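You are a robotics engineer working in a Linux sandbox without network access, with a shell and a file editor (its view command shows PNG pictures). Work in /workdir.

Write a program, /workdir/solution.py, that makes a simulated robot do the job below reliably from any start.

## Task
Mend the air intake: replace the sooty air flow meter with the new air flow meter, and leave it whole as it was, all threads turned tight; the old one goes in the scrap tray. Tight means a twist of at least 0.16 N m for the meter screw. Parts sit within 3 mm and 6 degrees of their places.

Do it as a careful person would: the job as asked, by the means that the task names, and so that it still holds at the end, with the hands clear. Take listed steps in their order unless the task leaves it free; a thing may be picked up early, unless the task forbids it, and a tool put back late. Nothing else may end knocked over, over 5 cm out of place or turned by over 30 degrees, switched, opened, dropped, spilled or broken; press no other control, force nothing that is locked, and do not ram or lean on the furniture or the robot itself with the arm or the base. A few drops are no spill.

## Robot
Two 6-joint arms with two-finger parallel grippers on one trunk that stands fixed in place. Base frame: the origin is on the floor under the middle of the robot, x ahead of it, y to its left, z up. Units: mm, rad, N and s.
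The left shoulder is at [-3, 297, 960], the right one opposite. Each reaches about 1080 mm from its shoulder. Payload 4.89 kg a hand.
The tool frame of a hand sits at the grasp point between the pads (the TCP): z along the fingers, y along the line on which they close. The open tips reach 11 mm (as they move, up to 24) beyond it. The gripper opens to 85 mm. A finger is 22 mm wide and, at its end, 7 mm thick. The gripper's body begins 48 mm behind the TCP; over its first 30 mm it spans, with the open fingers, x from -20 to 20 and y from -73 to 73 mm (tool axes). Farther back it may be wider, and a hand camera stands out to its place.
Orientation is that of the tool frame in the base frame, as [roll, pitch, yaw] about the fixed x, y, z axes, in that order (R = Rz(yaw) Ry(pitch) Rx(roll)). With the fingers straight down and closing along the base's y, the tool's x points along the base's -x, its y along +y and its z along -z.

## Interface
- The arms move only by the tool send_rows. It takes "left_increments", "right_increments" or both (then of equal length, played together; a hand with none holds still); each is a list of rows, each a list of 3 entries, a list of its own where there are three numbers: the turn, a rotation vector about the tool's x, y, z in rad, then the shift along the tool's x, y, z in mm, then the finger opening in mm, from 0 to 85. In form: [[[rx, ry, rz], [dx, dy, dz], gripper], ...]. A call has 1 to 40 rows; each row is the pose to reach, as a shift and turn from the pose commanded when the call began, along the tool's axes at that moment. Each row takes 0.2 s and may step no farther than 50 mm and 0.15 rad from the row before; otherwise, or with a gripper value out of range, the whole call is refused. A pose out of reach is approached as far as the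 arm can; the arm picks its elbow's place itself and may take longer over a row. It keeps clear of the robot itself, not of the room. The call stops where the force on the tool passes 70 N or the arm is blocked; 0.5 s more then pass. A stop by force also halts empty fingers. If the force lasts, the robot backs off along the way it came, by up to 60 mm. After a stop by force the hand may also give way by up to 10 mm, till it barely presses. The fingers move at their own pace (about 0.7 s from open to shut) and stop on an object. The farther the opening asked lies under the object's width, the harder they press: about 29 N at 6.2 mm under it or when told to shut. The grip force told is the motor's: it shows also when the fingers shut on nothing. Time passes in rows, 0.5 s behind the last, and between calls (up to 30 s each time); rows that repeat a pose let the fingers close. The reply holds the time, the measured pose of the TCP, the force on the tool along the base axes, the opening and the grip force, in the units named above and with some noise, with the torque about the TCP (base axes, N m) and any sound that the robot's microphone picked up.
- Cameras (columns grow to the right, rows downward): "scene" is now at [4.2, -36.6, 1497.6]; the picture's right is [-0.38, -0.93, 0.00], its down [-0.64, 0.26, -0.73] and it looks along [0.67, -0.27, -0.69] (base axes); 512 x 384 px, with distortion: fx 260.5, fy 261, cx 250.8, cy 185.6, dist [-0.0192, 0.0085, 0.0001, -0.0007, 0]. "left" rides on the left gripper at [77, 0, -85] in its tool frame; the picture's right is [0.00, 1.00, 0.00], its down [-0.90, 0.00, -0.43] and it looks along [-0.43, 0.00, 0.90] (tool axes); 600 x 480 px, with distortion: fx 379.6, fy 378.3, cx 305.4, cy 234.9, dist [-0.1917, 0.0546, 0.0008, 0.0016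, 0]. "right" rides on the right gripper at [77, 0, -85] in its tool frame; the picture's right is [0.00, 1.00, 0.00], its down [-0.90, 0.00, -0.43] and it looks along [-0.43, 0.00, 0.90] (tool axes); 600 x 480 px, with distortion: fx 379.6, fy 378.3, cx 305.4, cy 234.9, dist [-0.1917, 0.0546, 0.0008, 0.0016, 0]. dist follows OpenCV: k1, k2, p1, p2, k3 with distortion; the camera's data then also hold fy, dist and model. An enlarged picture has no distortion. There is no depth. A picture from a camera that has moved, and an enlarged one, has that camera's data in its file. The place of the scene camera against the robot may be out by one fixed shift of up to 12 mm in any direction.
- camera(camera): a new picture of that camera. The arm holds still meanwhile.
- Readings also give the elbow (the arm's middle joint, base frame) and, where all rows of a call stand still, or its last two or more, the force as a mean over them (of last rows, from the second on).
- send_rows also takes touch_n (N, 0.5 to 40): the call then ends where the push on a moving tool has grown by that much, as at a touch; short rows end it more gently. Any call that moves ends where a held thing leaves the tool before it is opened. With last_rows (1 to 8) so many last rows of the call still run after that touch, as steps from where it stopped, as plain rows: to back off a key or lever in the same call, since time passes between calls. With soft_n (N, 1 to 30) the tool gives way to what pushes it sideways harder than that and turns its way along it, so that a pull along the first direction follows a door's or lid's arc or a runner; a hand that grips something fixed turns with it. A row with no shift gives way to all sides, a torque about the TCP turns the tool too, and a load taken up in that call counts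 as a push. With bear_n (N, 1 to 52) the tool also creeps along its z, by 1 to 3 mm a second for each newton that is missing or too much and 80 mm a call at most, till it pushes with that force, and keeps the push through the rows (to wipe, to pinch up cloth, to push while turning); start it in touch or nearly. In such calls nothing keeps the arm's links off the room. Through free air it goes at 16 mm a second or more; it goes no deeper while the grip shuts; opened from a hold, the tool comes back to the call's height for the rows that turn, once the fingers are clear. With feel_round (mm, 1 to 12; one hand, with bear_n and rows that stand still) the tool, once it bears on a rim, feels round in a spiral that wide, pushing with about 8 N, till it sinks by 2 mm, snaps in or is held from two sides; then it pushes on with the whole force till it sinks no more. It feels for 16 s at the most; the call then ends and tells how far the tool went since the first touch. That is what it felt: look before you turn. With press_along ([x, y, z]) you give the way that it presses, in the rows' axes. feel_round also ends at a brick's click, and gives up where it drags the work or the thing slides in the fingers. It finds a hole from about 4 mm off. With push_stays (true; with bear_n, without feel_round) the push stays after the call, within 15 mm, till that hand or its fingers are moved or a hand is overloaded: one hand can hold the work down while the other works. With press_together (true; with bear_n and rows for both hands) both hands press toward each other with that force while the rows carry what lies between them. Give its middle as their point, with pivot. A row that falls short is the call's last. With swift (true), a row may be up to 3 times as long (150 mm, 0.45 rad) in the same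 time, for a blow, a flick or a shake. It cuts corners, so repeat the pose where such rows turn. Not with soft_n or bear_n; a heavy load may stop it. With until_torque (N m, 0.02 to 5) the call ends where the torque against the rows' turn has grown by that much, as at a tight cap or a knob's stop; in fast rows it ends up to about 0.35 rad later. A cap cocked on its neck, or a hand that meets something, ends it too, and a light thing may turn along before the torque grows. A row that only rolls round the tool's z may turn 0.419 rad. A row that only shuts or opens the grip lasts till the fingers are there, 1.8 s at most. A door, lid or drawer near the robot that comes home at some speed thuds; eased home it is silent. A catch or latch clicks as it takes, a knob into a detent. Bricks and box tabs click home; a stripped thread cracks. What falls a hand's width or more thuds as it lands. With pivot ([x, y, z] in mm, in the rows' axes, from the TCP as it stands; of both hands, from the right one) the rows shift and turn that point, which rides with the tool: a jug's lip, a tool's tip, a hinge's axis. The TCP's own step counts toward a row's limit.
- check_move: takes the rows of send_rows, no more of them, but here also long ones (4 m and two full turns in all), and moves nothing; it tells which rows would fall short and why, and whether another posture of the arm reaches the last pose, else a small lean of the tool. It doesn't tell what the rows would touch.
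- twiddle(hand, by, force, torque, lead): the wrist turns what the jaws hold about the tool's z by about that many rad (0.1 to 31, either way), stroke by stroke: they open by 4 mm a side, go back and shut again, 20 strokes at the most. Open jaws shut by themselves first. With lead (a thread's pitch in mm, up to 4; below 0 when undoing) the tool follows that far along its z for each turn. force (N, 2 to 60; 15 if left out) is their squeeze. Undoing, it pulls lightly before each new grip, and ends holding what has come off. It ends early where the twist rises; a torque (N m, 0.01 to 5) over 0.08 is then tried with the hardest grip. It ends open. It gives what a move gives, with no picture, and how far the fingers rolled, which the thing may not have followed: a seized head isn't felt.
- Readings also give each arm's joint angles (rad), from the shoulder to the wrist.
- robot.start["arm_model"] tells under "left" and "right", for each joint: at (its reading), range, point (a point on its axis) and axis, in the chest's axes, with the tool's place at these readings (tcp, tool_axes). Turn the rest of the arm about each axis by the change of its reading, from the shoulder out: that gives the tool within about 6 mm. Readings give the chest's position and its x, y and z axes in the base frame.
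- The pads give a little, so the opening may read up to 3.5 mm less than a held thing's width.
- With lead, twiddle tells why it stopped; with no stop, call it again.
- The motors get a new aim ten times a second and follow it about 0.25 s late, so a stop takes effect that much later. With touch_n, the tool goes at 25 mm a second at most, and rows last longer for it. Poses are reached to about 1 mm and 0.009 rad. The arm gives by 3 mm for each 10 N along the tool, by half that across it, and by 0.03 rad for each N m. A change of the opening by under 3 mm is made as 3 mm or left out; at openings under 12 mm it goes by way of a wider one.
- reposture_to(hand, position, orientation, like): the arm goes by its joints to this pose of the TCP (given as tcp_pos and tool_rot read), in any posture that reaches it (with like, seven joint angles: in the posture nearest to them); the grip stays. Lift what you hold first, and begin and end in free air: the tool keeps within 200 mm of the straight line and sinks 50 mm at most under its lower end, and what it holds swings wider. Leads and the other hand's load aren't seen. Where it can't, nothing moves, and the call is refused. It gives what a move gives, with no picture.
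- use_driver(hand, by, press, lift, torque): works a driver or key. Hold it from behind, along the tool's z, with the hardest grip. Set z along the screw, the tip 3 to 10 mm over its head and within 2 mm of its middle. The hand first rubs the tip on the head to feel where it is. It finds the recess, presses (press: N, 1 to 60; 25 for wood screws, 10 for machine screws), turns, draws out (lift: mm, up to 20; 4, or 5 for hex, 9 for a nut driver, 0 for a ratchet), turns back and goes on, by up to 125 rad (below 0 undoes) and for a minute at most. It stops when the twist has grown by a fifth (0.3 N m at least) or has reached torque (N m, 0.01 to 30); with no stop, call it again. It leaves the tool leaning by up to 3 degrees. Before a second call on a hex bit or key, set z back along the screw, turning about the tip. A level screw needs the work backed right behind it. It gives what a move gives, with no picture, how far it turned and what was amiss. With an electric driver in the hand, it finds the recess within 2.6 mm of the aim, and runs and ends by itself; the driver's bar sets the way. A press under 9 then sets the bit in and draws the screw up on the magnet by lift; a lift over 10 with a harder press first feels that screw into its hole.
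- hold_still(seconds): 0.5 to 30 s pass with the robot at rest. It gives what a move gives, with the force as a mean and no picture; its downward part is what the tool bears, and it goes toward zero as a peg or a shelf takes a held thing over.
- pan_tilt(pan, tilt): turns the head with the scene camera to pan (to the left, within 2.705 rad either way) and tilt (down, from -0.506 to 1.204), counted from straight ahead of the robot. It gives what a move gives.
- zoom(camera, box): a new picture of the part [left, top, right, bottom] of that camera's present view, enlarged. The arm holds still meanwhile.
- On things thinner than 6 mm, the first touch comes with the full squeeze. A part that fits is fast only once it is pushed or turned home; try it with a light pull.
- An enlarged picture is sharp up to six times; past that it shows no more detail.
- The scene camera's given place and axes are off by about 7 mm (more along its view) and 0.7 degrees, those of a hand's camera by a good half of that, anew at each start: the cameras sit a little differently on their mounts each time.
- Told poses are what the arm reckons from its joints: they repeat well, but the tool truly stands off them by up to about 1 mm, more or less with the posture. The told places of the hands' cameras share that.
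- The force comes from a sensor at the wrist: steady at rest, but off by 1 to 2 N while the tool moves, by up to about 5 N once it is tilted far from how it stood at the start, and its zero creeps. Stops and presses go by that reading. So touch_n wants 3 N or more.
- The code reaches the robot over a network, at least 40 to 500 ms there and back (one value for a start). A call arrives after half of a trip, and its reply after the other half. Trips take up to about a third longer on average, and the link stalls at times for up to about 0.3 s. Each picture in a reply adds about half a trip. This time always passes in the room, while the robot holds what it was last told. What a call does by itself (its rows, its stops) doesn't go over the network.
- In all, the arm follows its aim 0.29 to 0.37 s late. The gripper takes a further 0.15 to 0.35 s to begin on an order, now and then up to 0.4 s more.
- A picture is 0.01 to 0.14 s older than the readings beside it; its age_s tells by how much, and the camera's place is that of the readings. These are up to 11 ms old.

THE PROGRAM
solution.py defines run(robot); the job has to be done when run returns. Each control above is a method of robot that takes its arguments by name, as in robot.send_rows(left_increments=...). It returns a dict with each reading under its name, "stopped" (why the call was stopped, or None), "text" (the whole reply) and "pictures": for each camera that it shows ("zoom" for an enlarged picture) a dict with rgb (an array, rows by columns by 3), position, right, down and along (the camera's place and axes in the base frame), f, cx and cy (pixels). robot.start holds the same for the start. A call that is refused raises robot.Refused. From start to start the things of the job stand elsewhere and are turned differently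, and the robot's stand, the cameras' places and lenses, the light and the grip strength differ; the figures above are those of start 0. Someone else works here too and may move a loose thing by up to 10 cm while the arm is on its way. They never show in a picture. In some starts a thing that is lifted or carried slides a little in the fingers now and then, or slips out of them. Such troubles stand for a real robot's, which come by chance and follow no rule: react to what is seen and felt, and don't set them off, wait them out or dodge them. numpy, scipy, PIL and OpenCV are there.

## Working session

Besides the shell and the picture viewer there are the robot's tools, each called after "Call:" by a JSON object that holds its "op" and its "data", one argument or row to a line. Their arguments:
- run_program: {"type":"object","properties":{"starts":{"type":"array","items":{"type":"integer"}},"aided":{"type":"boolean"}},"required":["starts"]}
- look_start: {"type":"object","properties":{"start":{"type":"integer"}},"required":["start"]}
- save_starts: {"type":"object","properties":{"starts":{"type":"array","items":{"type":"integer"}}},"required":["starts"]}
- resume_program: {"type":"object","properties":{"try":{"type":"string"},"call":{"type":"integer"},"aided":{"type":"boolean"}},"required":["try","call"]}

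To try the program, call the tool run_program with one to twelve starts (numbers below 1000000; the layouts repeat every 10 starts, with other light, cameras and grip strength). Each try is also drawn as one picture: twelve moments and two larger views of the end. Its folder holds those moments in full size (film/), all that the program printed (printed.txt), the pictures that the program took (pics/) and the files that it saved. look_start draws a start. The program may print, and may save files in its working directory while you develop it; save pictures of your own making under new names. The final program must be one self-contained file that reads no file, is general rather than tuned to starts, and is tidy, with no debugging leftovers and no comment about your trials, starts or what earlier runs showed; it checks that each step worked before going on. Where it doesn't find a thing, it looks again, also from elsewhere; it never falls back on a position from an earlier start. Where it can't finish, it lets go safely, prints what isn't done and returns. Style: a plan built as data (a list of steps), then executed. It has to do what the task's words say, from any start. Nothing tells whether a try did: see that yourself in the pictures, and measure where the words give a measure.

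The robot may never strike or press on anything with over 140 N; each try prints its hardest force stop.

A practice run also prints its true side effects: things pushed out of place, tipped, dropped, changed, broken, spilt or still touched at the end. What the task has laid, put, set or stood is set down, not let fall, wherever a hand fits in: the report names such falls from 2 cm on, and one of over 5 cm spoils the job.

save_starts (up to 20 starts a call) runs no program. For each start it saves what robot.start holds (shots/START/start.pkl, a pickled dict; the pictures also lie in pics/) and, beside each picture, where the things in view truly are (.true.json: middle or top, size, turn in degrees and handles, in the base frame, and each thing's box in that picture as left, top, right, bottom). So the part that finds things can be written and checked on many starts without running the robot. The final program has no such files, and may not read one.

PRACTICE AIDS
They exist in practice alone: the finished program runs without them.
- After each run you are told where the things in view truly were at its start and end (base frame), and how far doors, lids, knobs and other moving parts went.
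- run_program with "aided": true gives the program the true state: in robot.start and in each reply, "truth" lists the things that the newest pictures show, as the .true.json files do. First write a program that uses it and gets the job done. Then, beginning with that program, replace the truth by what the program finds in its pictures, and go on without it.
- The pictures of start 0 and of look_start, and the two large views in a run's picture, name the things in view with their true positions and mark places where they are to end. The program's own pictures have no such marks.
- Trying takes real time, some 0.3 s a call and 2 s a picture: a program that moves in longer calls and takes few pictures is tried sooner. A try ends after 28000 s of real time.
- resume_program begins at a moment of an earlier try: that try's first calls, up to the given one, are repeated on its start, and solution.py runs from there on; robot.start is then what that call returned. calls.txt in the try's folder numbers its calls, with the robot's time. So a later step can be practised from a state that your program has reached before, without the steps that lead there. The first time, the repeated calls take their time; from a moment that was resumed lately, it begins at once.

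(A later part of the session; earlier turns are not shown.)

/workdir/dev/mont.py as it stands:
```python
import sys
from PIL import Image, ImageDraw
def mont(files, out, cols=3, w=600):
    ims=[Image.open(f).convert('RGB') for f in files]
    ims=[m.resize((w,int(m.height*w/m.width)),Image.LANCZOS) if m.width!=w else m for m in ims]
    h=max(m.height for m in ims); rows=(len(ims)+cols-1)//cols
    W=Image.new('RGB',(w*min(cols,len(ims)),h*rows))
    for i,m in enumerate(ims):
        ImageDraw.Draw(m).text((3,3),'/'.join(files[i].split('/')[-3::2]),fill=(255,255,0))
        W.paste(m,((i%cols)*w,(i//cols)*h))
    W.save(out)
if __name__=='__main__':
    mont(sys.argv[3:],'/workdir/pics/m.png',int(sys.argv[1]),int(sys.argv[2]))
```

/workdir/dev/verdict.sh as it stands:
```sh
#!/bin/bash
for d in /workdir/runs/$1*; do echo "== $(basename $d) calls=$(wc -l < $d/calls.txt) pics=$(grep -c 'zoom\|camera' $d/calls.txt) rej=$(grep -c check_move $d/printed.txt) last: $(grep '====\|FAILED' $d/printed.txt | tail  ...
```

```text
start 234: the program ran to its end; ended at 1792 s after 1192 calls; force stops 0; side effects: meter old on the floor; meter driver is still touched; meter old was dropped, not set down; picture: runs/056_start234/film.png
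truly, at the start (base frame, mm): new air flow meter middle [706.0, -135.0, 757.0], turned 83.0 degrees; sooty air flow meter middle [851.0, -230.0, 822.0], turned -45.0 degrees; scrap tray top [953.0, -499.0, 744.0], turned -49.0 degrees; meter stand middle [661.0, -74.0, 765.0], turned -45.0 degrees; leaflet middle [947.0, 54.0, 873.0], turned -46.0 degrees
truly, at the end (base frame, mm): new air flow meter middle [683.0, -51.0, 777.0], turned 121.0 degrees; meter screw middle [696.0, -71.0, 798.0], turned 3.0 degrees; meter screw middle [685.0, -22.0, 798.0], turned -10.0 degrees; scrap tray top [953.0, -499.0, 744.0], turned -49.0 degrees; green screwdriver middle [482.0, 86.0, 869.0], turned 123.0 degrees; meter stand middle [661.0, -74.0, 765.0], turned -45.0 degrees; scrap tray middle [953.0, -499.0, 752.0], turned -49.0 degrees; tool stand middle [1039.0, -340.0, 770.0], turned -19.0 degrees
 0.11, 0.15, 0.05, 0.09, 0.03, 0.07, 0.06, 0.17, 0.07, 0.07, 0.07, 0.08, 0.08, 0.1, 0.12, 0.12, 0.21, 0.11, 0.1, 0.12, 0.09, 0.13, 0.14, 0.11, 0.11, 0.07, 0.05, 0.06, 0.04, 0.05, 0.07, 0.12, 0.14, 0.17, 0.08, 0.09, 0.09, 0.19, 0.19, 0.06, 0.06, 0.07, 0.08, 0.12, 0.08, 0.11, 0.08, 0.18, 0.11, 0.09, 0.09, 0.09, 0.05, 0.17, 0.15, 0.08, 0.09, 0.12, 0.11, 0.11, 0.08, 0.25, 0.25, 0.04, 0.1, 0.11, 0.12, 0.09, 0.08, 0.11, 0.23, 0.06, 0.09, 0.12, 0.1, 0.25, 0.15, 0.12, 0.12, 0.12, 0.11, 0.14, 0.09, 0.12, 0.12, 0.11, 0.07, 0.1, 0.06, 0.07, 0.1, 0.08, 0.1, 0.09, 0.13, 0.13, 0.07, 0.06, 0.07, 0.09, 0.08, 0.06, 0.11, 0.26, 0.15, 0.13, 0.12, 0.14, 0.17]
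stand the old meter in the meter stand: the old meter is not to be found
[1192 1791.8] FAILED stand the old meter in the meter stand
[1192 1791.8] end
....................................................................................................................................................................................................................................................................................................................................................................................................................................................................................................................................................................................................................................................................................................................................................................................................................................................................................................................................................................................................................................................................................................................................................................................................................................................................................................................................................................................................................................................................................................................................................................................................................................................................................................................................................................

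start 238: the program ran to its end; ended at 1066 s after 603 calls; force stops 0; side effects: meter driver is still touched; picture: runs/056_start238/film.png
truly, at the start (base frame, mm): new air flow meter middle [627.0, 10.0, 776.0], turned 152.0 degrees; meter screw middle [799.0, -247.0, 837.0], turned -45.0 degrees; meter screw middle [822.0, -293.0, 837.0], turned -45.0 degrees; sooty air flow meter middle [816.0, -265.0, 822.0], turned -45.0 degrees; scrap tray top [1005.0, -469.0, 744.0], turned -43.0 degrees; meter stand middle [655.0, -33.0, 765.0], turned -50.0 degrees
truly, at the end (base frame, mm): new air flow meter middle [816.0, -265.0, 822.0], turned -45.0 degrees; sooty air flow meter middle [686.0, -6.0, 777.0], turned -46.0 degrees; scrap tray top [1005.0, -469.0, 744.0], turned -43.0 degrees; green screwdriver middle [525.0, 167.0, 872.0], turned 1.0 degrees; meter stand middle [655.0, -33.0, 765.0], turned -50.0 degrees
 906.83] y-150.0 t90.0), 6.00, 5.00] -> 3.27 r p=[512.2 159.1 910.1] f=[ 2.  -2.  -4.9] m=[ 0.32 -0.5   0.34] w=30.8 q5=0.00 
[ 599 1056.0] pass_driver RAISED the driver met the left fingers
drive the first screw tight: the driver met the left fingers
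[ 600 1058.1] recover [] -> None  
drive the first screw tight: there is no bare place over which to look at the driver
[ 601 1060.6] recover [] -> None  
drive the first screw tight: there is no bare place over which to look at the driver
[ 602 1063.1] recover [] -> None  
drive the first screw tight: there is no bare place over which to look at the driver
[ 603 1065.6] recover [] -> None  
drive the first screw tight: there is no bare place over which to look at the driver
[ 603 1065.6] FAILED drive the first screw tight
[ 603 1065.6] end
....................................................................................................................................................................................................................................................................................................................................................................................................................................................................................................................................................................................................................................................................................................................................................................................................................................................................................................................................................................................................................................................................................................................................................................................................................................................................................................................................................................................................................................................................................................................................................................................................................................................................................................................................................................
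```

```bash
cd /workdir/dev; ./verdict.sh 056 20 | cut -c1-150; grep -h "TEST DROP" /workdir/runs/056_*/printed.txt | wc -l; grep -h inspect_screw /workdir/runs/056_*/printed.txt | sed 's/.*-> //' | sort | uniq -c | sort -k1 -n | tail -70 | awk '{$1="";print}' | tr '\n' ';'
```

```text
== 056_start220 calls=601 pics=163 rej=2 last: FAILED park the first screw in the new meter
      3 fetch the driver: the driver slipped out of the fingers
      1 undo the second screw: the driver slipped out of the fingers
      4 park the first screw in the new meter: the screw does not stand in the new meter's ear

== 056_start221 calls=648 pics=191 rej=1 last: FAILED push the new meter home
      1 push the new meter home: the new meter slipped out of the fingers
      4 push the new meter home: the hand can neither take nor push the new meter

== 056_start222 calls=736 pics=172 rej=3 last: ==== 21 take the hands clear
      1 stand the new meter in the meter stand: the new meter slipped out of the fingers
      1 fetch the driver: the driver slipped out of the fingers
      2 stand the old meter in the meter stand: the old meter slipped out of the fingers
      1 lay the old meter in the scrap tray: the old meter slipped out of the fingers
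   tighten True m=-0.01  0.05  0.46;   tighten True m=-0.07 -0.01  0.38; h=9.12  h=9.25 
== 056_start223 calls=569 pics=170 rej=0 last: FAILED undo the first screw
      1 fetch the driver: the driver slipped out of the fingers
      3 undo the first screw: the driver slipped out of the fingers
      4 undo the first screw: the driver is not to be found

== 056_start224 calls=989 pics=282 rej=0 last: FAILED stand the driver in its rack
      1 stand the new meter in the meter stand: the hand cannot get at the new meter
      2 stand the driver in its rack: the driver slipped out of the fingers
      4 stand the driver in its rack: the driver is not to be found
   tighten True m=-0.06  0.11  0.28;   tighten True m=-0.02  0.2   0.25; h=8.84  h=9.13 
== 056_start225 calls=670 pics=160 rej=0 last: ==== 21 take the hands clear
      1 undo the first screw: the driver has shifted in the fingers
      1 stand the old meter in the meter stand: the old meter slipped out of the fingers
      1 stand the driver in its rack: the driver slipped out of the fingers
   tighten True m=-0.14  0.23  0.63;   tighten True m=-0.11  0.12  0.24; h=10.09  h=10.20 
== 056_start226 calls=387 pics=130 rej=0 last: FAILED stand the new meter in the meter stand
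      1 stand the new meter in the meter stand: the new meter slipped out of the fingers
      4 stand the new meter in the meter stand: the hand can neither take nor push the new meter

== 056_start227 calls=668 pics=159 rej=3 last: ==== 21 take the hands clear
      2 stand the new meter in the meter stand: the new meter slipped out of the fingers
      1 fetch the driver: the driver slipped out of the fingers
   tighten True m=-0.06  0.17  0.26;   tighten True m=0.09 0.13 0.67; h=8.67  h=9.08 
== 056_start228 calls=1269 pics=380 rej=0 last: FAILED stand the driver in its rack
      2 stand the old meter in the meter stand: the old meter slipped out of the fingers
      1 stand the driver in its rack: the driver slipped out of the fingers
      4 stand the driver in its rack: the driver is not to be found
   tighten True m=0.05 0.08 0.28;   tighten True m= 0.02 -0.02  0.23; h=9.45  h=9.09 
== 056_start229 calls=600 pics=145 rej=0 last: ==== 21 take the hands clear
      1 stand the new meter in the meter stand: the new meter slipped out of the fingers
      1 stand the old meter in the meter stand: the old meter slipped out of the fingers
      1 drive the second screw tight: the driver does not turn the screw down
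   tighten True m=0.01 0.08 0.26;   tighten True m=0.1  0.2  0.25; h=9.33  h=10.12 
== 056_start234 calls=1192 pics=369 rej=4 last: FAILED stand the old meter in the meter stand
      1 stand the new meter in the meter stand: the hand cannot get at the new meter
      1 stand the new meter in the meter stand: the new meter slipped out of the fingers
      1 stand the old meter in the meter stand: the old meter slipped out of the fingers
      1 stand the old meter in the meter stand: the right arm finds no way to [ 632. -102.  894.]
      1 stand the old meter in the meter stand: the right arm finds no way to [477. -24. 815.]
      1 stand the old meter in the meter stand: the old meter slipped out of the fingers
      4 stand the old meter in the meter stand: the old meter is not to be found

== 056_start238 calls=603 pics=141 rej=0 last: FAILED drive the first screw tight
      2 stand the old meter in the meter stand: the old meter slipped out of the fingers
      2 drive the first screw tight: the driver slipped out of the fingers
      1 drive the first screw tight: the driver met the left fingers
      4 drive the first screw tight: there is no bare place over which to look at the driver

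29
 [[-0. -0.03 -0. ], [ 0.71 -0.25 0.56]]; [[-0. -0.03 -0. ], [-0.35 0. -0.28]]; [[-0. -0.03 -0. ], [0. 0.25 0. ]]; [[-0. -0.03 -0. ], [0.12 0. 0.09]]; [[-0. -0.35 -0. ], [2.59 0. 2.04]]; [[-0. -0.1 -0. ], [-0.59 0.5 -0.47]]; [[0. 0.03 0. ], [-0.47 0.5 -0.37]]; [[0. 0.03 0. ], [-0.59 0. -0.47]]; [[0. 0.17 0. ], [-0.24 0.5 -0.19]]; [[0. 0.17 0. ], [-0.47 0.25 -0.37]]; [[0. 0. 0.], [ 0.12 -0.25 0.09]]; [[0. 0. 0.], [ 0.24 -0.25 0.19]]; [[0. 0. 0.], [ 0.35 -0.25 0.28]]; [[0. 0. 0.], [ 0.47 -0.5 0.37]]; [[0. 0. 0.], [-0.23 0. -0.19]]; [[0. 0. 0.], [-0.23 -0.5 -0.19]]; [[0. 0. 0.], [-0.24 0. -0.19]]; [[0. 0. 0.], [-0.24 0.5 -0.19]]; [[0. 0. 0.], [-0.35 0.25 -0.28]]; [[0. 0. 0.], [-0.59 0.5 -0.47]]; [[0. 0. 0.], [-1.06 -0.25 -0.84]]; [[0. 0. 0.], [0.23 0.25 0.19]]; [[0. 0. 0.], [0.35 0.5 0.28]]; [[-0. -0.03 -0. ], [-0.35 0.5 -0.28]]; [[0. 0. 0.], [ 0.23 -0.25 0.19]]; [[0. 0. 0.], [-0.12 0. -0.09]]; [[0. 0. 0.], [-0.12 -0.25 -0.09]]; [[0. 0. 0.], [-0.12 -0.5 -0.09]]; [[0. 0. 0.], [-0.24 -0.25 -0.19]]; [[0. 0. 0.], [-0.47 0.25 -0.37]]; [[0. 0. 0.], [0.12 0. 0.09]]; [[0. 0. 0.], [-0.23 0.25 -0.19]]; [[0. 0. 0.], [-0.35 0. -0.28]]; [[0. 0. 0.], [-0.35 0.5 -0.28]];
```

```bash
cd /workdir/runs; grep -n -A40 '==== 9' 056_start220/printed.txt | cut -c1-210 | head -60; grep -n "TEST DROP" 056_start*/printed.txt | cut -c1-150
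```

```text
233:[ 366  717.5] ==== 9 park the first screw in the new meter
234-[ 366  717.5]   place_for_load  -> P([424.74  21.34 804.99] y-120.0 t0.0)  
235-[ 369  722.0]   see_handle [] -> P([-0.38 -0.26 98.58] y-0.1 t179.7)  
236-[ 372  727.7]   feel [P([425.44  21.94 903.52] y-120.0 t179.8), 6.00, 5.00] -> -0.02 r p=[425.5  22.2 903.5] f=[0.3 0.5 0. ] m=[-0.04  0.04  0.02] w=27.0 q5=-0.40 
237-[ 373  729.6]   grip [0.00] -> 5.70 l p=[425.3  28.6 845.1] f=[ 1.  -1.8  0.6] m=[0.2  0.   0.14] w=5.7 q5=-1.33 
238-[ 374  731.2]     grip [41.00] -> 40.70 r p=[426.2  21.7 903.8] f=[0.3 0.3 0.4] m=[-0.02  0.04  0.02] w=40.7 q5=-0.40 
239-[ 375  733.1]   let_go [] -> None  
240-[ 375  733.1] pass_driver [None] -> True  
241-[ 381  742.9] find_near [new meter] -> P([ 595.55 -148.49  789.99] y120.0 t0.0)  
242-[ 381  742.9]      shares [0.69, 0.66]
243-[ 384  745.8] see_loose_screw [P([ 812.81 -268.66  834.99] y-44.9 t0.0), 0] -> [ 799.09 -247.38  849.99]  
244-[ 387  752.5]   feel [P([ 796.61 -244.91  866.45] y135.1 t180.0), 5.00, 2.00] -> 0.25 r p=[ 796.8 -245.2  866.7] f=[0.5 0.5 0.9] m=[-0.04  0.06  0.02] w=19.8 q5=0.84 
245-[ 388  754.0]   grip [0.00] -> 8.70 r p=[ 796.8 -245.2  866.9] f=[0.2 0.3 1.3] m=[-0.03  0.03  0.01] w=8.7 q5=0.84 
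246-[ 389  756.9]   feel [P([ 796.69 -245.04  891.61] y135.0 t179.9), 15.00, 2.50] -> 0.01 r p=[ 797.2 -245.1  891.6] f=[ 0.   0.6 -0.1] m=[-0.06  0.    0.  ] w=8.7 q5=0.84 
247-[ 389  756.9] take_screw [P([ 812.81 -268.66  834.99] y-44.9 t0.0), 0] -> True  
248-[ 392  762.3]   inspect_screw [] -> [[-0.   -0.35 -0.  ], [2.59 0.   2.04]]  
249-[ 394  767.7]   feel [P([ 600.77 -167.55  823.31] y-60.0 t160.0), 3.00, 1.00] -> -0.24 r p=[ 601.1 -168.3  823.1] f=[ 0.7 -0.6  0.5] m=[0.13 0.11 0.03] w=5.7 q5=-1.76 
250-[ 395  769.2]   grip [20.00] -> 20.10 r p=[ 601.1 -168.2  823.1] f=[ 0.4 -0.6  0.7] m=[0.14 0.06 0.04] w=20.1 q5=-1.76 
251-[ 396  770.9] insert_screw [P([ 595.55 -148.49  789.99] y120.0 t0.0), 0] -> None  
252-[ 414  797.4] see_loose_screw [P([ 595.55 -148.49  789.99] y120.0 t0.0), 0] -> None  
253-park the first screw in the new meter: the screw does not stand in the new meter's ear
254-[ 416  801.8]   grip [60.00] -> 60.00 r p=[ 572.8 -214.8  893.3] f=[0.6 0.3 0.1] m=[0.   0.08 0.01] w=60.0 q5=2.33 
255-[ 416  801.8] recover [] -> None  
256-[ 423  812.0] find_near [new meter] -> P([ 595.06 -147.58  789.99] y120.8 t0.0)  
257-[ 423  812.0]      shares [0.71, 0.71]
258-[ 441  840.6] see_loose_screw [P([ 812.81 -268.66  834.99] y-44.9 t0.0), 0] -> None  
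259-[ 459  864.3] see_loose_screw [P([ 812.81 -268.66  834.99] y-44.9 t0.0), 0] -> None  
260-[ 477  889.3] see_loose_screw [P([ 595.06 -147.58  789.99] y120.8 t0.0), 0] -> None  
261-park the first screw in the new meter: the screw does not stand in the new meter's ear
262-[ 478  891.9] recover [] -> None  
263-[ 485  902.1] find_near [new meter] -> P([ 594.97 -147.53  789.99] y120.8 t0.0)  
264-[ 485  902.1]      shares [0.75, 0.73]
265-[ 503  926.2] see_loose_screw [P([ 812.81 -268.66  834.99] y-44.9 t0.0), 0] -> None  
266-[ 521  949.9] see_loose_screw [P([ 812.81 -268.66  834.99] y-44.9 t0.0), 0] -> None  
267-[ 539  974.8] see_loose_screw [P([ 594.97 -147.53  789.99] y120.8 t0.0), 0] -> None  
268-park the first screw in the new meter: the screw does not stand in the new meter's ear
269-[ 540  977.5] recover [] -> None  
270-[ 547  986.5] find_near [new meter] -> P([ 594.89 -147.79  789.99] y120.5 t0.0)  
271-[ 547  986.5]      shares [0.73, 0.66]
272-[ 565 1015.0] see_loose_screw [P([ 812.81 -268.66  834.99] y-44.9 t0.0), 0] -> None  
273-[ 583 1038.7] see_loose_screw [P([ 812.81 -268.66  834.99] y-44.9 t0.0), 0] -> None  
056_start220/printed.txt:47:[  94  157.8]   TEST DROP driver P([ 428.8   15.3 1010.7] y-120.8 t160.1)
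056_start220/printed.txt:101:[ 166  301.6]   TEST DROP driver P([517.6 -59.4 807.1] y-149.8 t179.8)
056_start221/printed.txt:191:[ 335  724.2] TEST DROP new meter P([ 813.  -268.9  940.8] y-134.9 t179.7)
056_start222/printed.txt:41:[  87  119.2] TEST DROP new meter P([743.1  -8.2 894.2] y-150.1 t150.0)
056_start222/printed.txt:202:[ 338  586.8] TEST DROP old meter P([834.4 -59.5 915.5] y-135.0 t179.9)
056_start222/printed.txt:444:[ 695 1263.9] TEST DROP old meter P([834.8 -89.  940.5] y-97.6 t153.2)
056_start223/printed.txt:62:[ 110  216.9]   TEST DROP driver P([ 695.1  -71.3 1000.5] y-138.4 t161.3)
056_start223/printed.txt:117:[ 188  385.0] TEST DROP driver P([525.4  42.5 952.3] y178.4 t179.8)
056_start223/printed.txt:136:[ 222  454.0]   TEST DROP driver P([ 456.9   30.2 1010.2] y-157.6 t126.2)
056_start223/printed.txt:174:[ 280  573.9] TEST DROP driver P([542.9  22.4 883.7] y179.6 t179.8)
056_start224/printed.txt:333:[ 543 1081.1] TEST DROP driver P([ 631.5  -28.8 1000.1] y-98.7 t166.0)
056_start224/printed.txt:372:[ 604 1190.0] TEST DROP driver P([1041.4 -321.3  940.5] y160.6 t155.3)
056_start225/printed.txt:64:[ 121  226.0] TEST DROP driver P([ 797.7 -248.6  979.4] y48.1 t179.8)
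056_start225/printed.txt:175:[ 287  631.2] TEST DROP old meter P([651.9 -83.6 912.1] y-150.1 t179.8)
056_start226/printed.txt:41:[  84  119.2] TEST DROP new meter P([470.3 -81.8 870.1] y-177.0 t144.3)
056_start227/printed.txt:23:[  61   94.3] TEST DROP new meter P([681.3 -50.5 892.7] y-149.8 t134.9)
056_start227/printed.txt:41:[  88  147.4] TEST DROP new meter P([681.7 -50.8 893. ] y-150.0 t135.0)
056_start227/printed.txt:82:[ 156  281.3]   TEST DROP driver P([544.1 129.8 979.8] y-150.4 t119.8)
056_start228/printed.txt:146:[ 251  490.9] TEST DROP old meter P([ 735.1 -113.6  915.7] y-144.1 t179.9)
056_start228/printed.txt:166:[ 275  532.5]   TEST DROP old meter P([ 679.6 -114.   890.6] y-114.2 t166.1)
056_start228/printed.txt:361:[ 579 1169.6] TEST DROP driver P([1005.1 -250.2  918.4] y-161.3 t164.9)
056_start229/printed.txt:152:[ 259  477.0] TEST DROP old meter P([ 711.4 -154.3  941.9] y-135.1 t179.7)
056_start234/printed.txt:54:[ 102  150.2] TEST DROP new meter P([675.7 -54.8 893.3] y-149.5 t134.9)
056_start234/printed.txt:195:[ 332  592.4] TEST DROP old meter P([637.2 -99.  889.8] y-150.3 t179.9)
056_start234/printed.txt:286:[ 431  781.5]   TEST DROP old meter P([497.9 -60.  858.4] y177.8 t145.2)
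056_start238/printed.txt:149:[ 263  483.0] TEST DROP old meter P([681.6 -10.5 888.3] y-149.9 t179.9)
056_start238/printed.txt:167:[ 317  572.1] TEST DROP old meter P([605.8  31.8 873.2] y177.5 t154.2)
056_start238/printed.txt:312:[ 533  952.6] TEST DROP driver P([556.7  68.  884.2] y177.7 t179.6)
056_start238/printed.txt:330:[ 563  999.3]   TEST DROP driver P([549.7 -36.8 906. ] y128.8 t156.5)
```

```bash
cd /workdir/runs; ls 056_start224 056_start224/film | head -60; python3 ../dev/mont.py 2 800 $(ls 056_start224/film/* | tail -2) $(ls 056_start228/film/* | tail -2); sed -n 361,420p 056_start228/printed.txt | cut -c1-200; echo; sed -n 365,392p 056_start224/printed.txt | cut -c1-300
```

```text
056_start224:
calls.txt
film
film.png
pics
printed.txt
solution.py
state0.pkl
state1.pkl
state10.pkl
state11.pkl
state12.pkl
state13.pkl
state14.pkl
state15.pkl
state16.pkl
state17.pkl
state18.pkl
state19.pkl
state2.pkl
state3.pkl
state4.pkl
state5.pkl
state6.pkl
state7.pkl
state8.pkl
state9.pkl

056_start224/film:
00_0s.png
01_78s.png
02_133s.png
03_279s.png
04_553s.png
05_855s.png
06_1057s.png
07_1210s.png
08_1393s.png
09_1496s.png
10_1525s.png
11_1607s.png
[ 579 1169.6] TEST DROP driver P([1005.1 -250.2  918.4] y-161.3 t164.9)
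stand the driver in its rack: the driver slipped out of the fingers
[ 581 1173.2]   grip [14.00] -> 13.90 r p=[1005.1 -250.3  918.5] f=[-1.1 -0.5 -1.4] m=[ 0.06 -0.2   0.03] w=13.9 q5=-0.30 
[ 582 1175.0]   grip [60.00] -> 60.40 r p=[1005.1 -250.3  918.5] f=[-1.  -0.3 -1.4] m=[ 0.04 -0.19  0.02] w=60.4 q5=-0.30 
[ 582 1175.0] recover [] -> None  
[ 582 1175.0] choose_grasp  -> G(w27.0 z[ 0.13  0.22 -0.97] y[-0.87  0.5   0.  ])  
[ 669 1268.5]      stop: stopped in row 6 (right hand): the force on the tool passed its limit at 70 N (the readings are from after the stop); the commanded pose is now the measured one
[ 765 1382.9] find_loose RAISED the driver is not to be found
[ 765 1382.9]      shares [0.0, 0.0, 0.0, 0.02, 0.03, 0.02, 0.01, 0.01, 0.01, 0.0, 0.0, 0.0, 0.09, 0.05, 0.09, 0.12, 0.12, 0.07, 0.06, 0.05, 0.03, 0.14, 0.15, 0.16, 0.0, 0.0, 0.0, 0.0, 0.0, 0.0, 0.08,
stand the driver in its rack: the driver is not to be found
[ 766 1385.2] recover [] -> None  
[ 766 1385.2] choose_grasp  -> G(w27.0 z[ 0.13  0.22 -0.97] y[-0.87  0.5   0.  ])  
[ 933 1571.3] find_loose RAISED the driver is not to be found
[ 933 1571.3]      shares [0.06, 0.06, 0.05, 0.13, 0.12, 0.14, 0.1, 0.04, 0.04, 0.02, 0.02, 0.02, 0.12, 0.11, 0.07, 0.02, 0.02, 0.01, 0.1, 0.11, 0.1, 0.09, 0.03, 0.05, 0.0, 0.0, 0.0, 0.0, 0.0, 0.0, 0.
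stand the driver in its rack: the driver is not to be found
[ 934 1573.6] recover [] -> None  
[ 934 1573.6] choose_grasp  -> G(w27.0 z[ 0.13  0.22 -0.97] y[-0.87  0.5   0.  ])  
[1101 1767.9] find_loose RAISED the driver is not to be found
[1101 1767.9]      shares [0.16, 0.17, 0.17, 0.06, 0.07, 0.08, 0.0, 0.0, 0.0, 0.01, 0.0, 0.01, 0.1, 0.14, 0.14, 0.08, 0.07, 0.08, 0.03, 0.02, 0.01, 0.0, 0.0, 0.0, 0.0, 0.0, 0.0, 0.09, 0.09, 0.09, 0.05
stand the driver in its rack: the driver is not to be found
[1102 1770.2] recover [] -> None  
[1102 1770.2] choose_grasp  -> G(w27.0 z[ 0.13  0.22 -0.97] y[-0.87  0.5   0.  ])  
[1269 1961.6] find_loose RAISED the driver is not to be found
[1269 1961.6]      shares [0.08, 0.07, 0.08, 0.13, 0.18, 0.14, 0.03, 0.03, 0.03, 0.0, 0.0, 0.0, 0.1, 0.12, 0.11, 0.09, 0.1, 0.08, 0.13, 0.12, 0.11, 0.07, 0.06, 0.09, 0.02, 0.05, 0.05, 0.06, 0.08, 0.07
stand the driver in its rack: the driver is not to be found
[1269 1961.6] FAILED stand the driver in its rack
[1269 1961.6] end
........................................................................................................................................................................................................

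[ 598 1176.1] take [driver, G(w27.0 z[ 0.42 -0.   -0.91] y[0. 1. 0.])] -> None  
[ 599 1177.9] grip [66.00] -> 66.80 l p=[481.   93.1 845. ] f=[-2.3  0.3  3.4] m=[ 0.49 -0.12  0.28] w=66.8 q5=-1.71 
[ 600 1182.0] feel [P([482.58  81.96 996.33] y-61.6 t155.4), 15.00, 5.00] -> 0.23 r p=[482.5  81.7 996.1] f=[-0.2  0.4 -0.6] m=[-0.05  0.01 -0.01] w=26.8 q5=-1.56 
[ 601 1182.0] see_handle [] -> P([40.59 -0.11 97.75] y180.0 t155.0)  
[ 601 1182.0] place_for_load  -> P([1045.15 -323.2   745.76] y-19.3 t0.0)  
[ 604 1190.0]      SOUND: heard: thud
[ 604 1190.0] grip [0.00] -> 0.00 r p=[1041.4 -321.3  940.5] f=[ 1.4 -0.4 -0.1] m=[ 0.07  0.21 -0.03] w=0.0 q5=0.31 
[ 604 1190.0] TEST DROP driver P([1041.4 -321.3  940.5] y160.6 t155.3)
stand the driver in its rack: the driver slipped out of the fingers
[ 606 1193.5]   grip [14.00] -> 14.00 r p=[1041.4 -321.3  940.4] f=[ 1.5 -0.4  0. ] m=[ 0.07  0.25 -0.04] w=14.0 q5=0.31 
[ 607 1195.0]   grip [60.00] -> 60.00 r p=[1041.4 -321.3  940.4] f=[ 1.3 -0.2 -0.3] m=[ 0.04  0.2  -0.03] w=60.0 q5=0.31 
[ 607 1195.0] recover [] -> None  
[ 607 1195.0] choose_grasp  -> G(w27.0 z[ 0.42 -0.   -0.91] y[0. 1. 0.])  
[ 701 1291.8] find_loose RAISED the driver is not to be found
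[ 701 1291.8]      shares [0.0, 0.0, 0.0, 0.0, 0.0, 0.0, 0.0, 0.0, 0.0, 0.0, 0.0, 0.0]
stand the driver in its rack: the driver is not to be found
[ 702 1294.1] recover [] -> None  
[ 702 1294.1] choose_grasp  -> G(w27.0 z[ 0.42 -0.   -0.91] y[0. 1. 0.])  
[ 797 1397.4] find_loose RAISED the driver is not to be found
[ 797 1397.4]      shares [0.0, 0.0, 0.0, 0.0, 0.0, 0.0, 0.37, 0.34, 0.39, 0.16, 0.28, 0.28]
stand the driver in its rack: the driver is not to be found
[ 798 1399.7] recover [] -> None  
[ 798 1399.7] choose_grasp  -> G(w27.0 z[ 0.42 -0.   -0.91] y[0. 1. 0.])  
[ 893 1500.0] find_loose RAISED the driver is not to be found
[ 893 1500.0]      shares [0.0, 0.0, 0.0, 0.0, 0.0, 0.0, 0.26, 0.18, 0.22, 0.34, 0.35, 0.36]
stand the driver in its rack: the driver is not to be found
[ 894 1502.3] recover [] -> None  
[ 894 1502.3] choose_grasp  -> G(w27.0 z[ 0.42 -0.   -0.91] y[0. 1. 0.])  
```

View /workdir/pics/m.png

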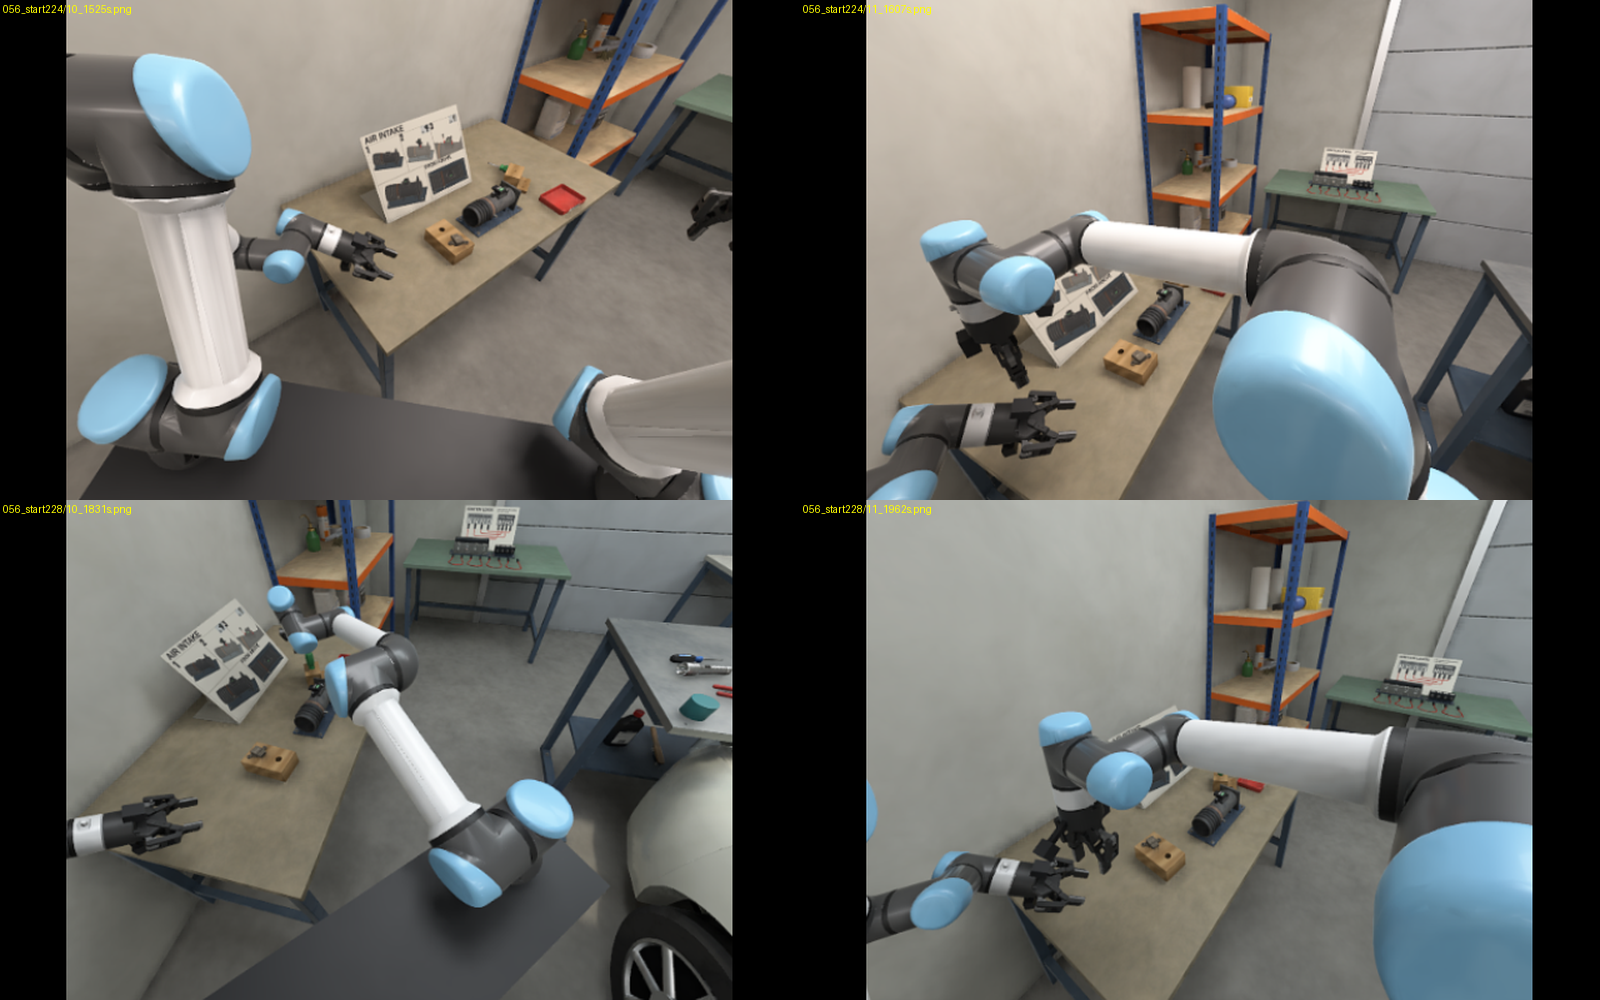

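```bash
cd /workdir/runs; cat ../dev/pic_at.py; sed -n 578,672p 056_start228/calls.txt | cut -c1-60 | awk '{printf "%s %s %s | ", $1,$2,$3}'; ls 056_start228/pics | wc -l; python3 ../dev/pic_at.py 056_start228 582 672 | head -40
```

```text
"""pic_at.py run lo hi ... : picture files taken between these call numbers"""
import sys,glob,re
run=sys.argv[1]; r=list(map(int,sys.argv[2:]))
calls=[(int(l.split()[0]),l.split()[3]) for l in open(f'/workdir/runs/{run}/calls.txt') if l.split()[0].isdigit()]
shots=[n for n,name in calls if name in('zoom','camera')]
files=[f for f in sorted(glob.glob(f'/workdir/runs/{run}/pics/*.png'),key=lambda f:int(f.split('/')[-1].split('_')[0])) if '/000_' not in f]
if len(shots)!=len(files): print('mismatch',len(shots),len(files),file=sys.stderr)
print(' '.join(f for n,f in zip(shots,files) if any(a<=n<=b for a,b in zip(r[::2],r[1::2]))))
578 1168.0 s | 579 1169.6 s | 580 1171.8 s | 581 1173.2 s | 582 1175.0 s | 583 1175.9 s | 584 1177.3 s | 585 1177.5 s | 586 1177.9 s | 587 1179.7 s | 588 1179.9 s | 589 1180.1 s | 590 1182.5 s | 591 1182.6 s | 592 1182.8 s | 593 1184.7 s | 594 1184.8 s | 595 1187.7 s | 596 1191.8 s | 597 1191.9 s | 598 1192.4 s | 599 1194.8 s | 600 1194.9 s | 601 1195.1 s | 602 1196.8 s | 603 1196.9 s | 604 1197.1 s | 605 1199.0 s | 606 1199.2 s | 607 1202.2 s | 608 1205.8 s | 609 1205.9 s | 610 1206.2 s | 611 1206.6 s | 612 1211.0 s | 613 1211.1 s | 614 1211.3 s | 615 1212.9 s | 616 1213.0 s | 617 1213.3 s | 618 1214.9 s | 619 1215.0 s | 620 1218.2 s | 621 1219.2 s | 622 1219.3 s | 623 1219.5 s | 624 1221.3 s | 625 1221.4 s | 626 1221.6 s | 627 1223.2 s | 628 1223.3 s | 629 1227.5 s | 630 1227.6 s | 631 1227.8 s | 632 1229.6 s | 633 1229.7 s | 634 1229.9 s | 635 1231.4 s | 636 1231.6 s | 637 1231.8 s | 638 1232.2 s | 639 1234.0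 s | 640 1234.1 s | 641 1234.4 s | 642 1237.6 s | 643 1237.8 s | 644 1238.0 s | 645 1240.1 s | 646 1240.3 s | 647 1242.8 s | 648 1245.7 s | 649 1245.8 s | 650 1246.2 s | 651 1251.3 s | 652 1251.5 s | 653 1251.7 s | 654 1252.9 s | 655 1253.0 s | 656 1253.3 s | 657 1254.5 s | 658 1254.6 s | 659 1257.4 s | 660 1260.2 s | 661 1260.4 s | 662 1260.8 s | 663 1263.0 s | 664 1263.1 s | 665 1263.3 s | 666 1265.8 s | 667 1265.9 s | 668 1266.1 s | 669 1268.5 s | 670 1268.7 s | 671 1273.5 s | 672 1273.6 s | 766
/workdir/runs/056_start228/pics/641_right.png /workdir/runs/056_start228/pics/644_zoom.png /workdir/runs/056_start228/pics/647_zoom.png /workdir/runs/056_start228/pics/650_zoom.png /workdir/runs/056_start228/pics/653_right.png /workdir/runs/056_start228/pics/656_zoom.png /workdir/runs/056_start228/pics/659_zoom.png /workdir/runs/056_start228/pics/662_zoom.png /workdir/runs/056_start228/pics/665_scene.png /workdir/runs/056_start228/pics/666_zoom.png /workdir/runs/056_start228/pics/669_zoom.png /workdir/runs/056_start228/pics/672_zoom.png /workdir/runs/056_start228/pics/675_zoom.png /workdir/runs/056_start228/pics/678_zoom.png /workdir/runs/056_start228/pics/681_zoom.png /workdir/runs/056_start228/pics/684_zoom.png /workdir/runs/056_start228/pics/686_scene.png /workdir/runs/056_start228/pics/687_zoom.png /workdir/runs/056_start228/pics/689_scene.png /workdir/runs/056_start228/pics/690_zoom.png /workdir/runs/056_start228/pics/692_scene.png /workdir/runs/056_start228/pics/693_zoom.png /workdir/runs/056_start228/pics/696_zoom.png /workdir/runs/056_start228/pics/699_zoom.png /workdir/runs/056_start228/pics/702_zoom.png /workdir/runs/056_start228/pics/705_right.png /workdir/runs/056_start228/pics/708_zoom.png /workdir/runs/056_start228/pics/711_zoom.png /workdir/runs/056_start228/pics/714_zoom.png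 /workdir/runs/056_start228/pics/717_right.png /workdir/runs/056_start228/pics/720_zoom.png /workdir/runs/056_start228/pics/723_zoom.png /workdir/runs/056_start228/pics/728_right.png
```

```bash
cd /workdir/runs; python3 ../dev/mont.py 6 300 $(python3 ../dev/pic_at.py 056_start228 582 662 | tr ' ' '\n' | head -30)
```

```text
(no output)
```

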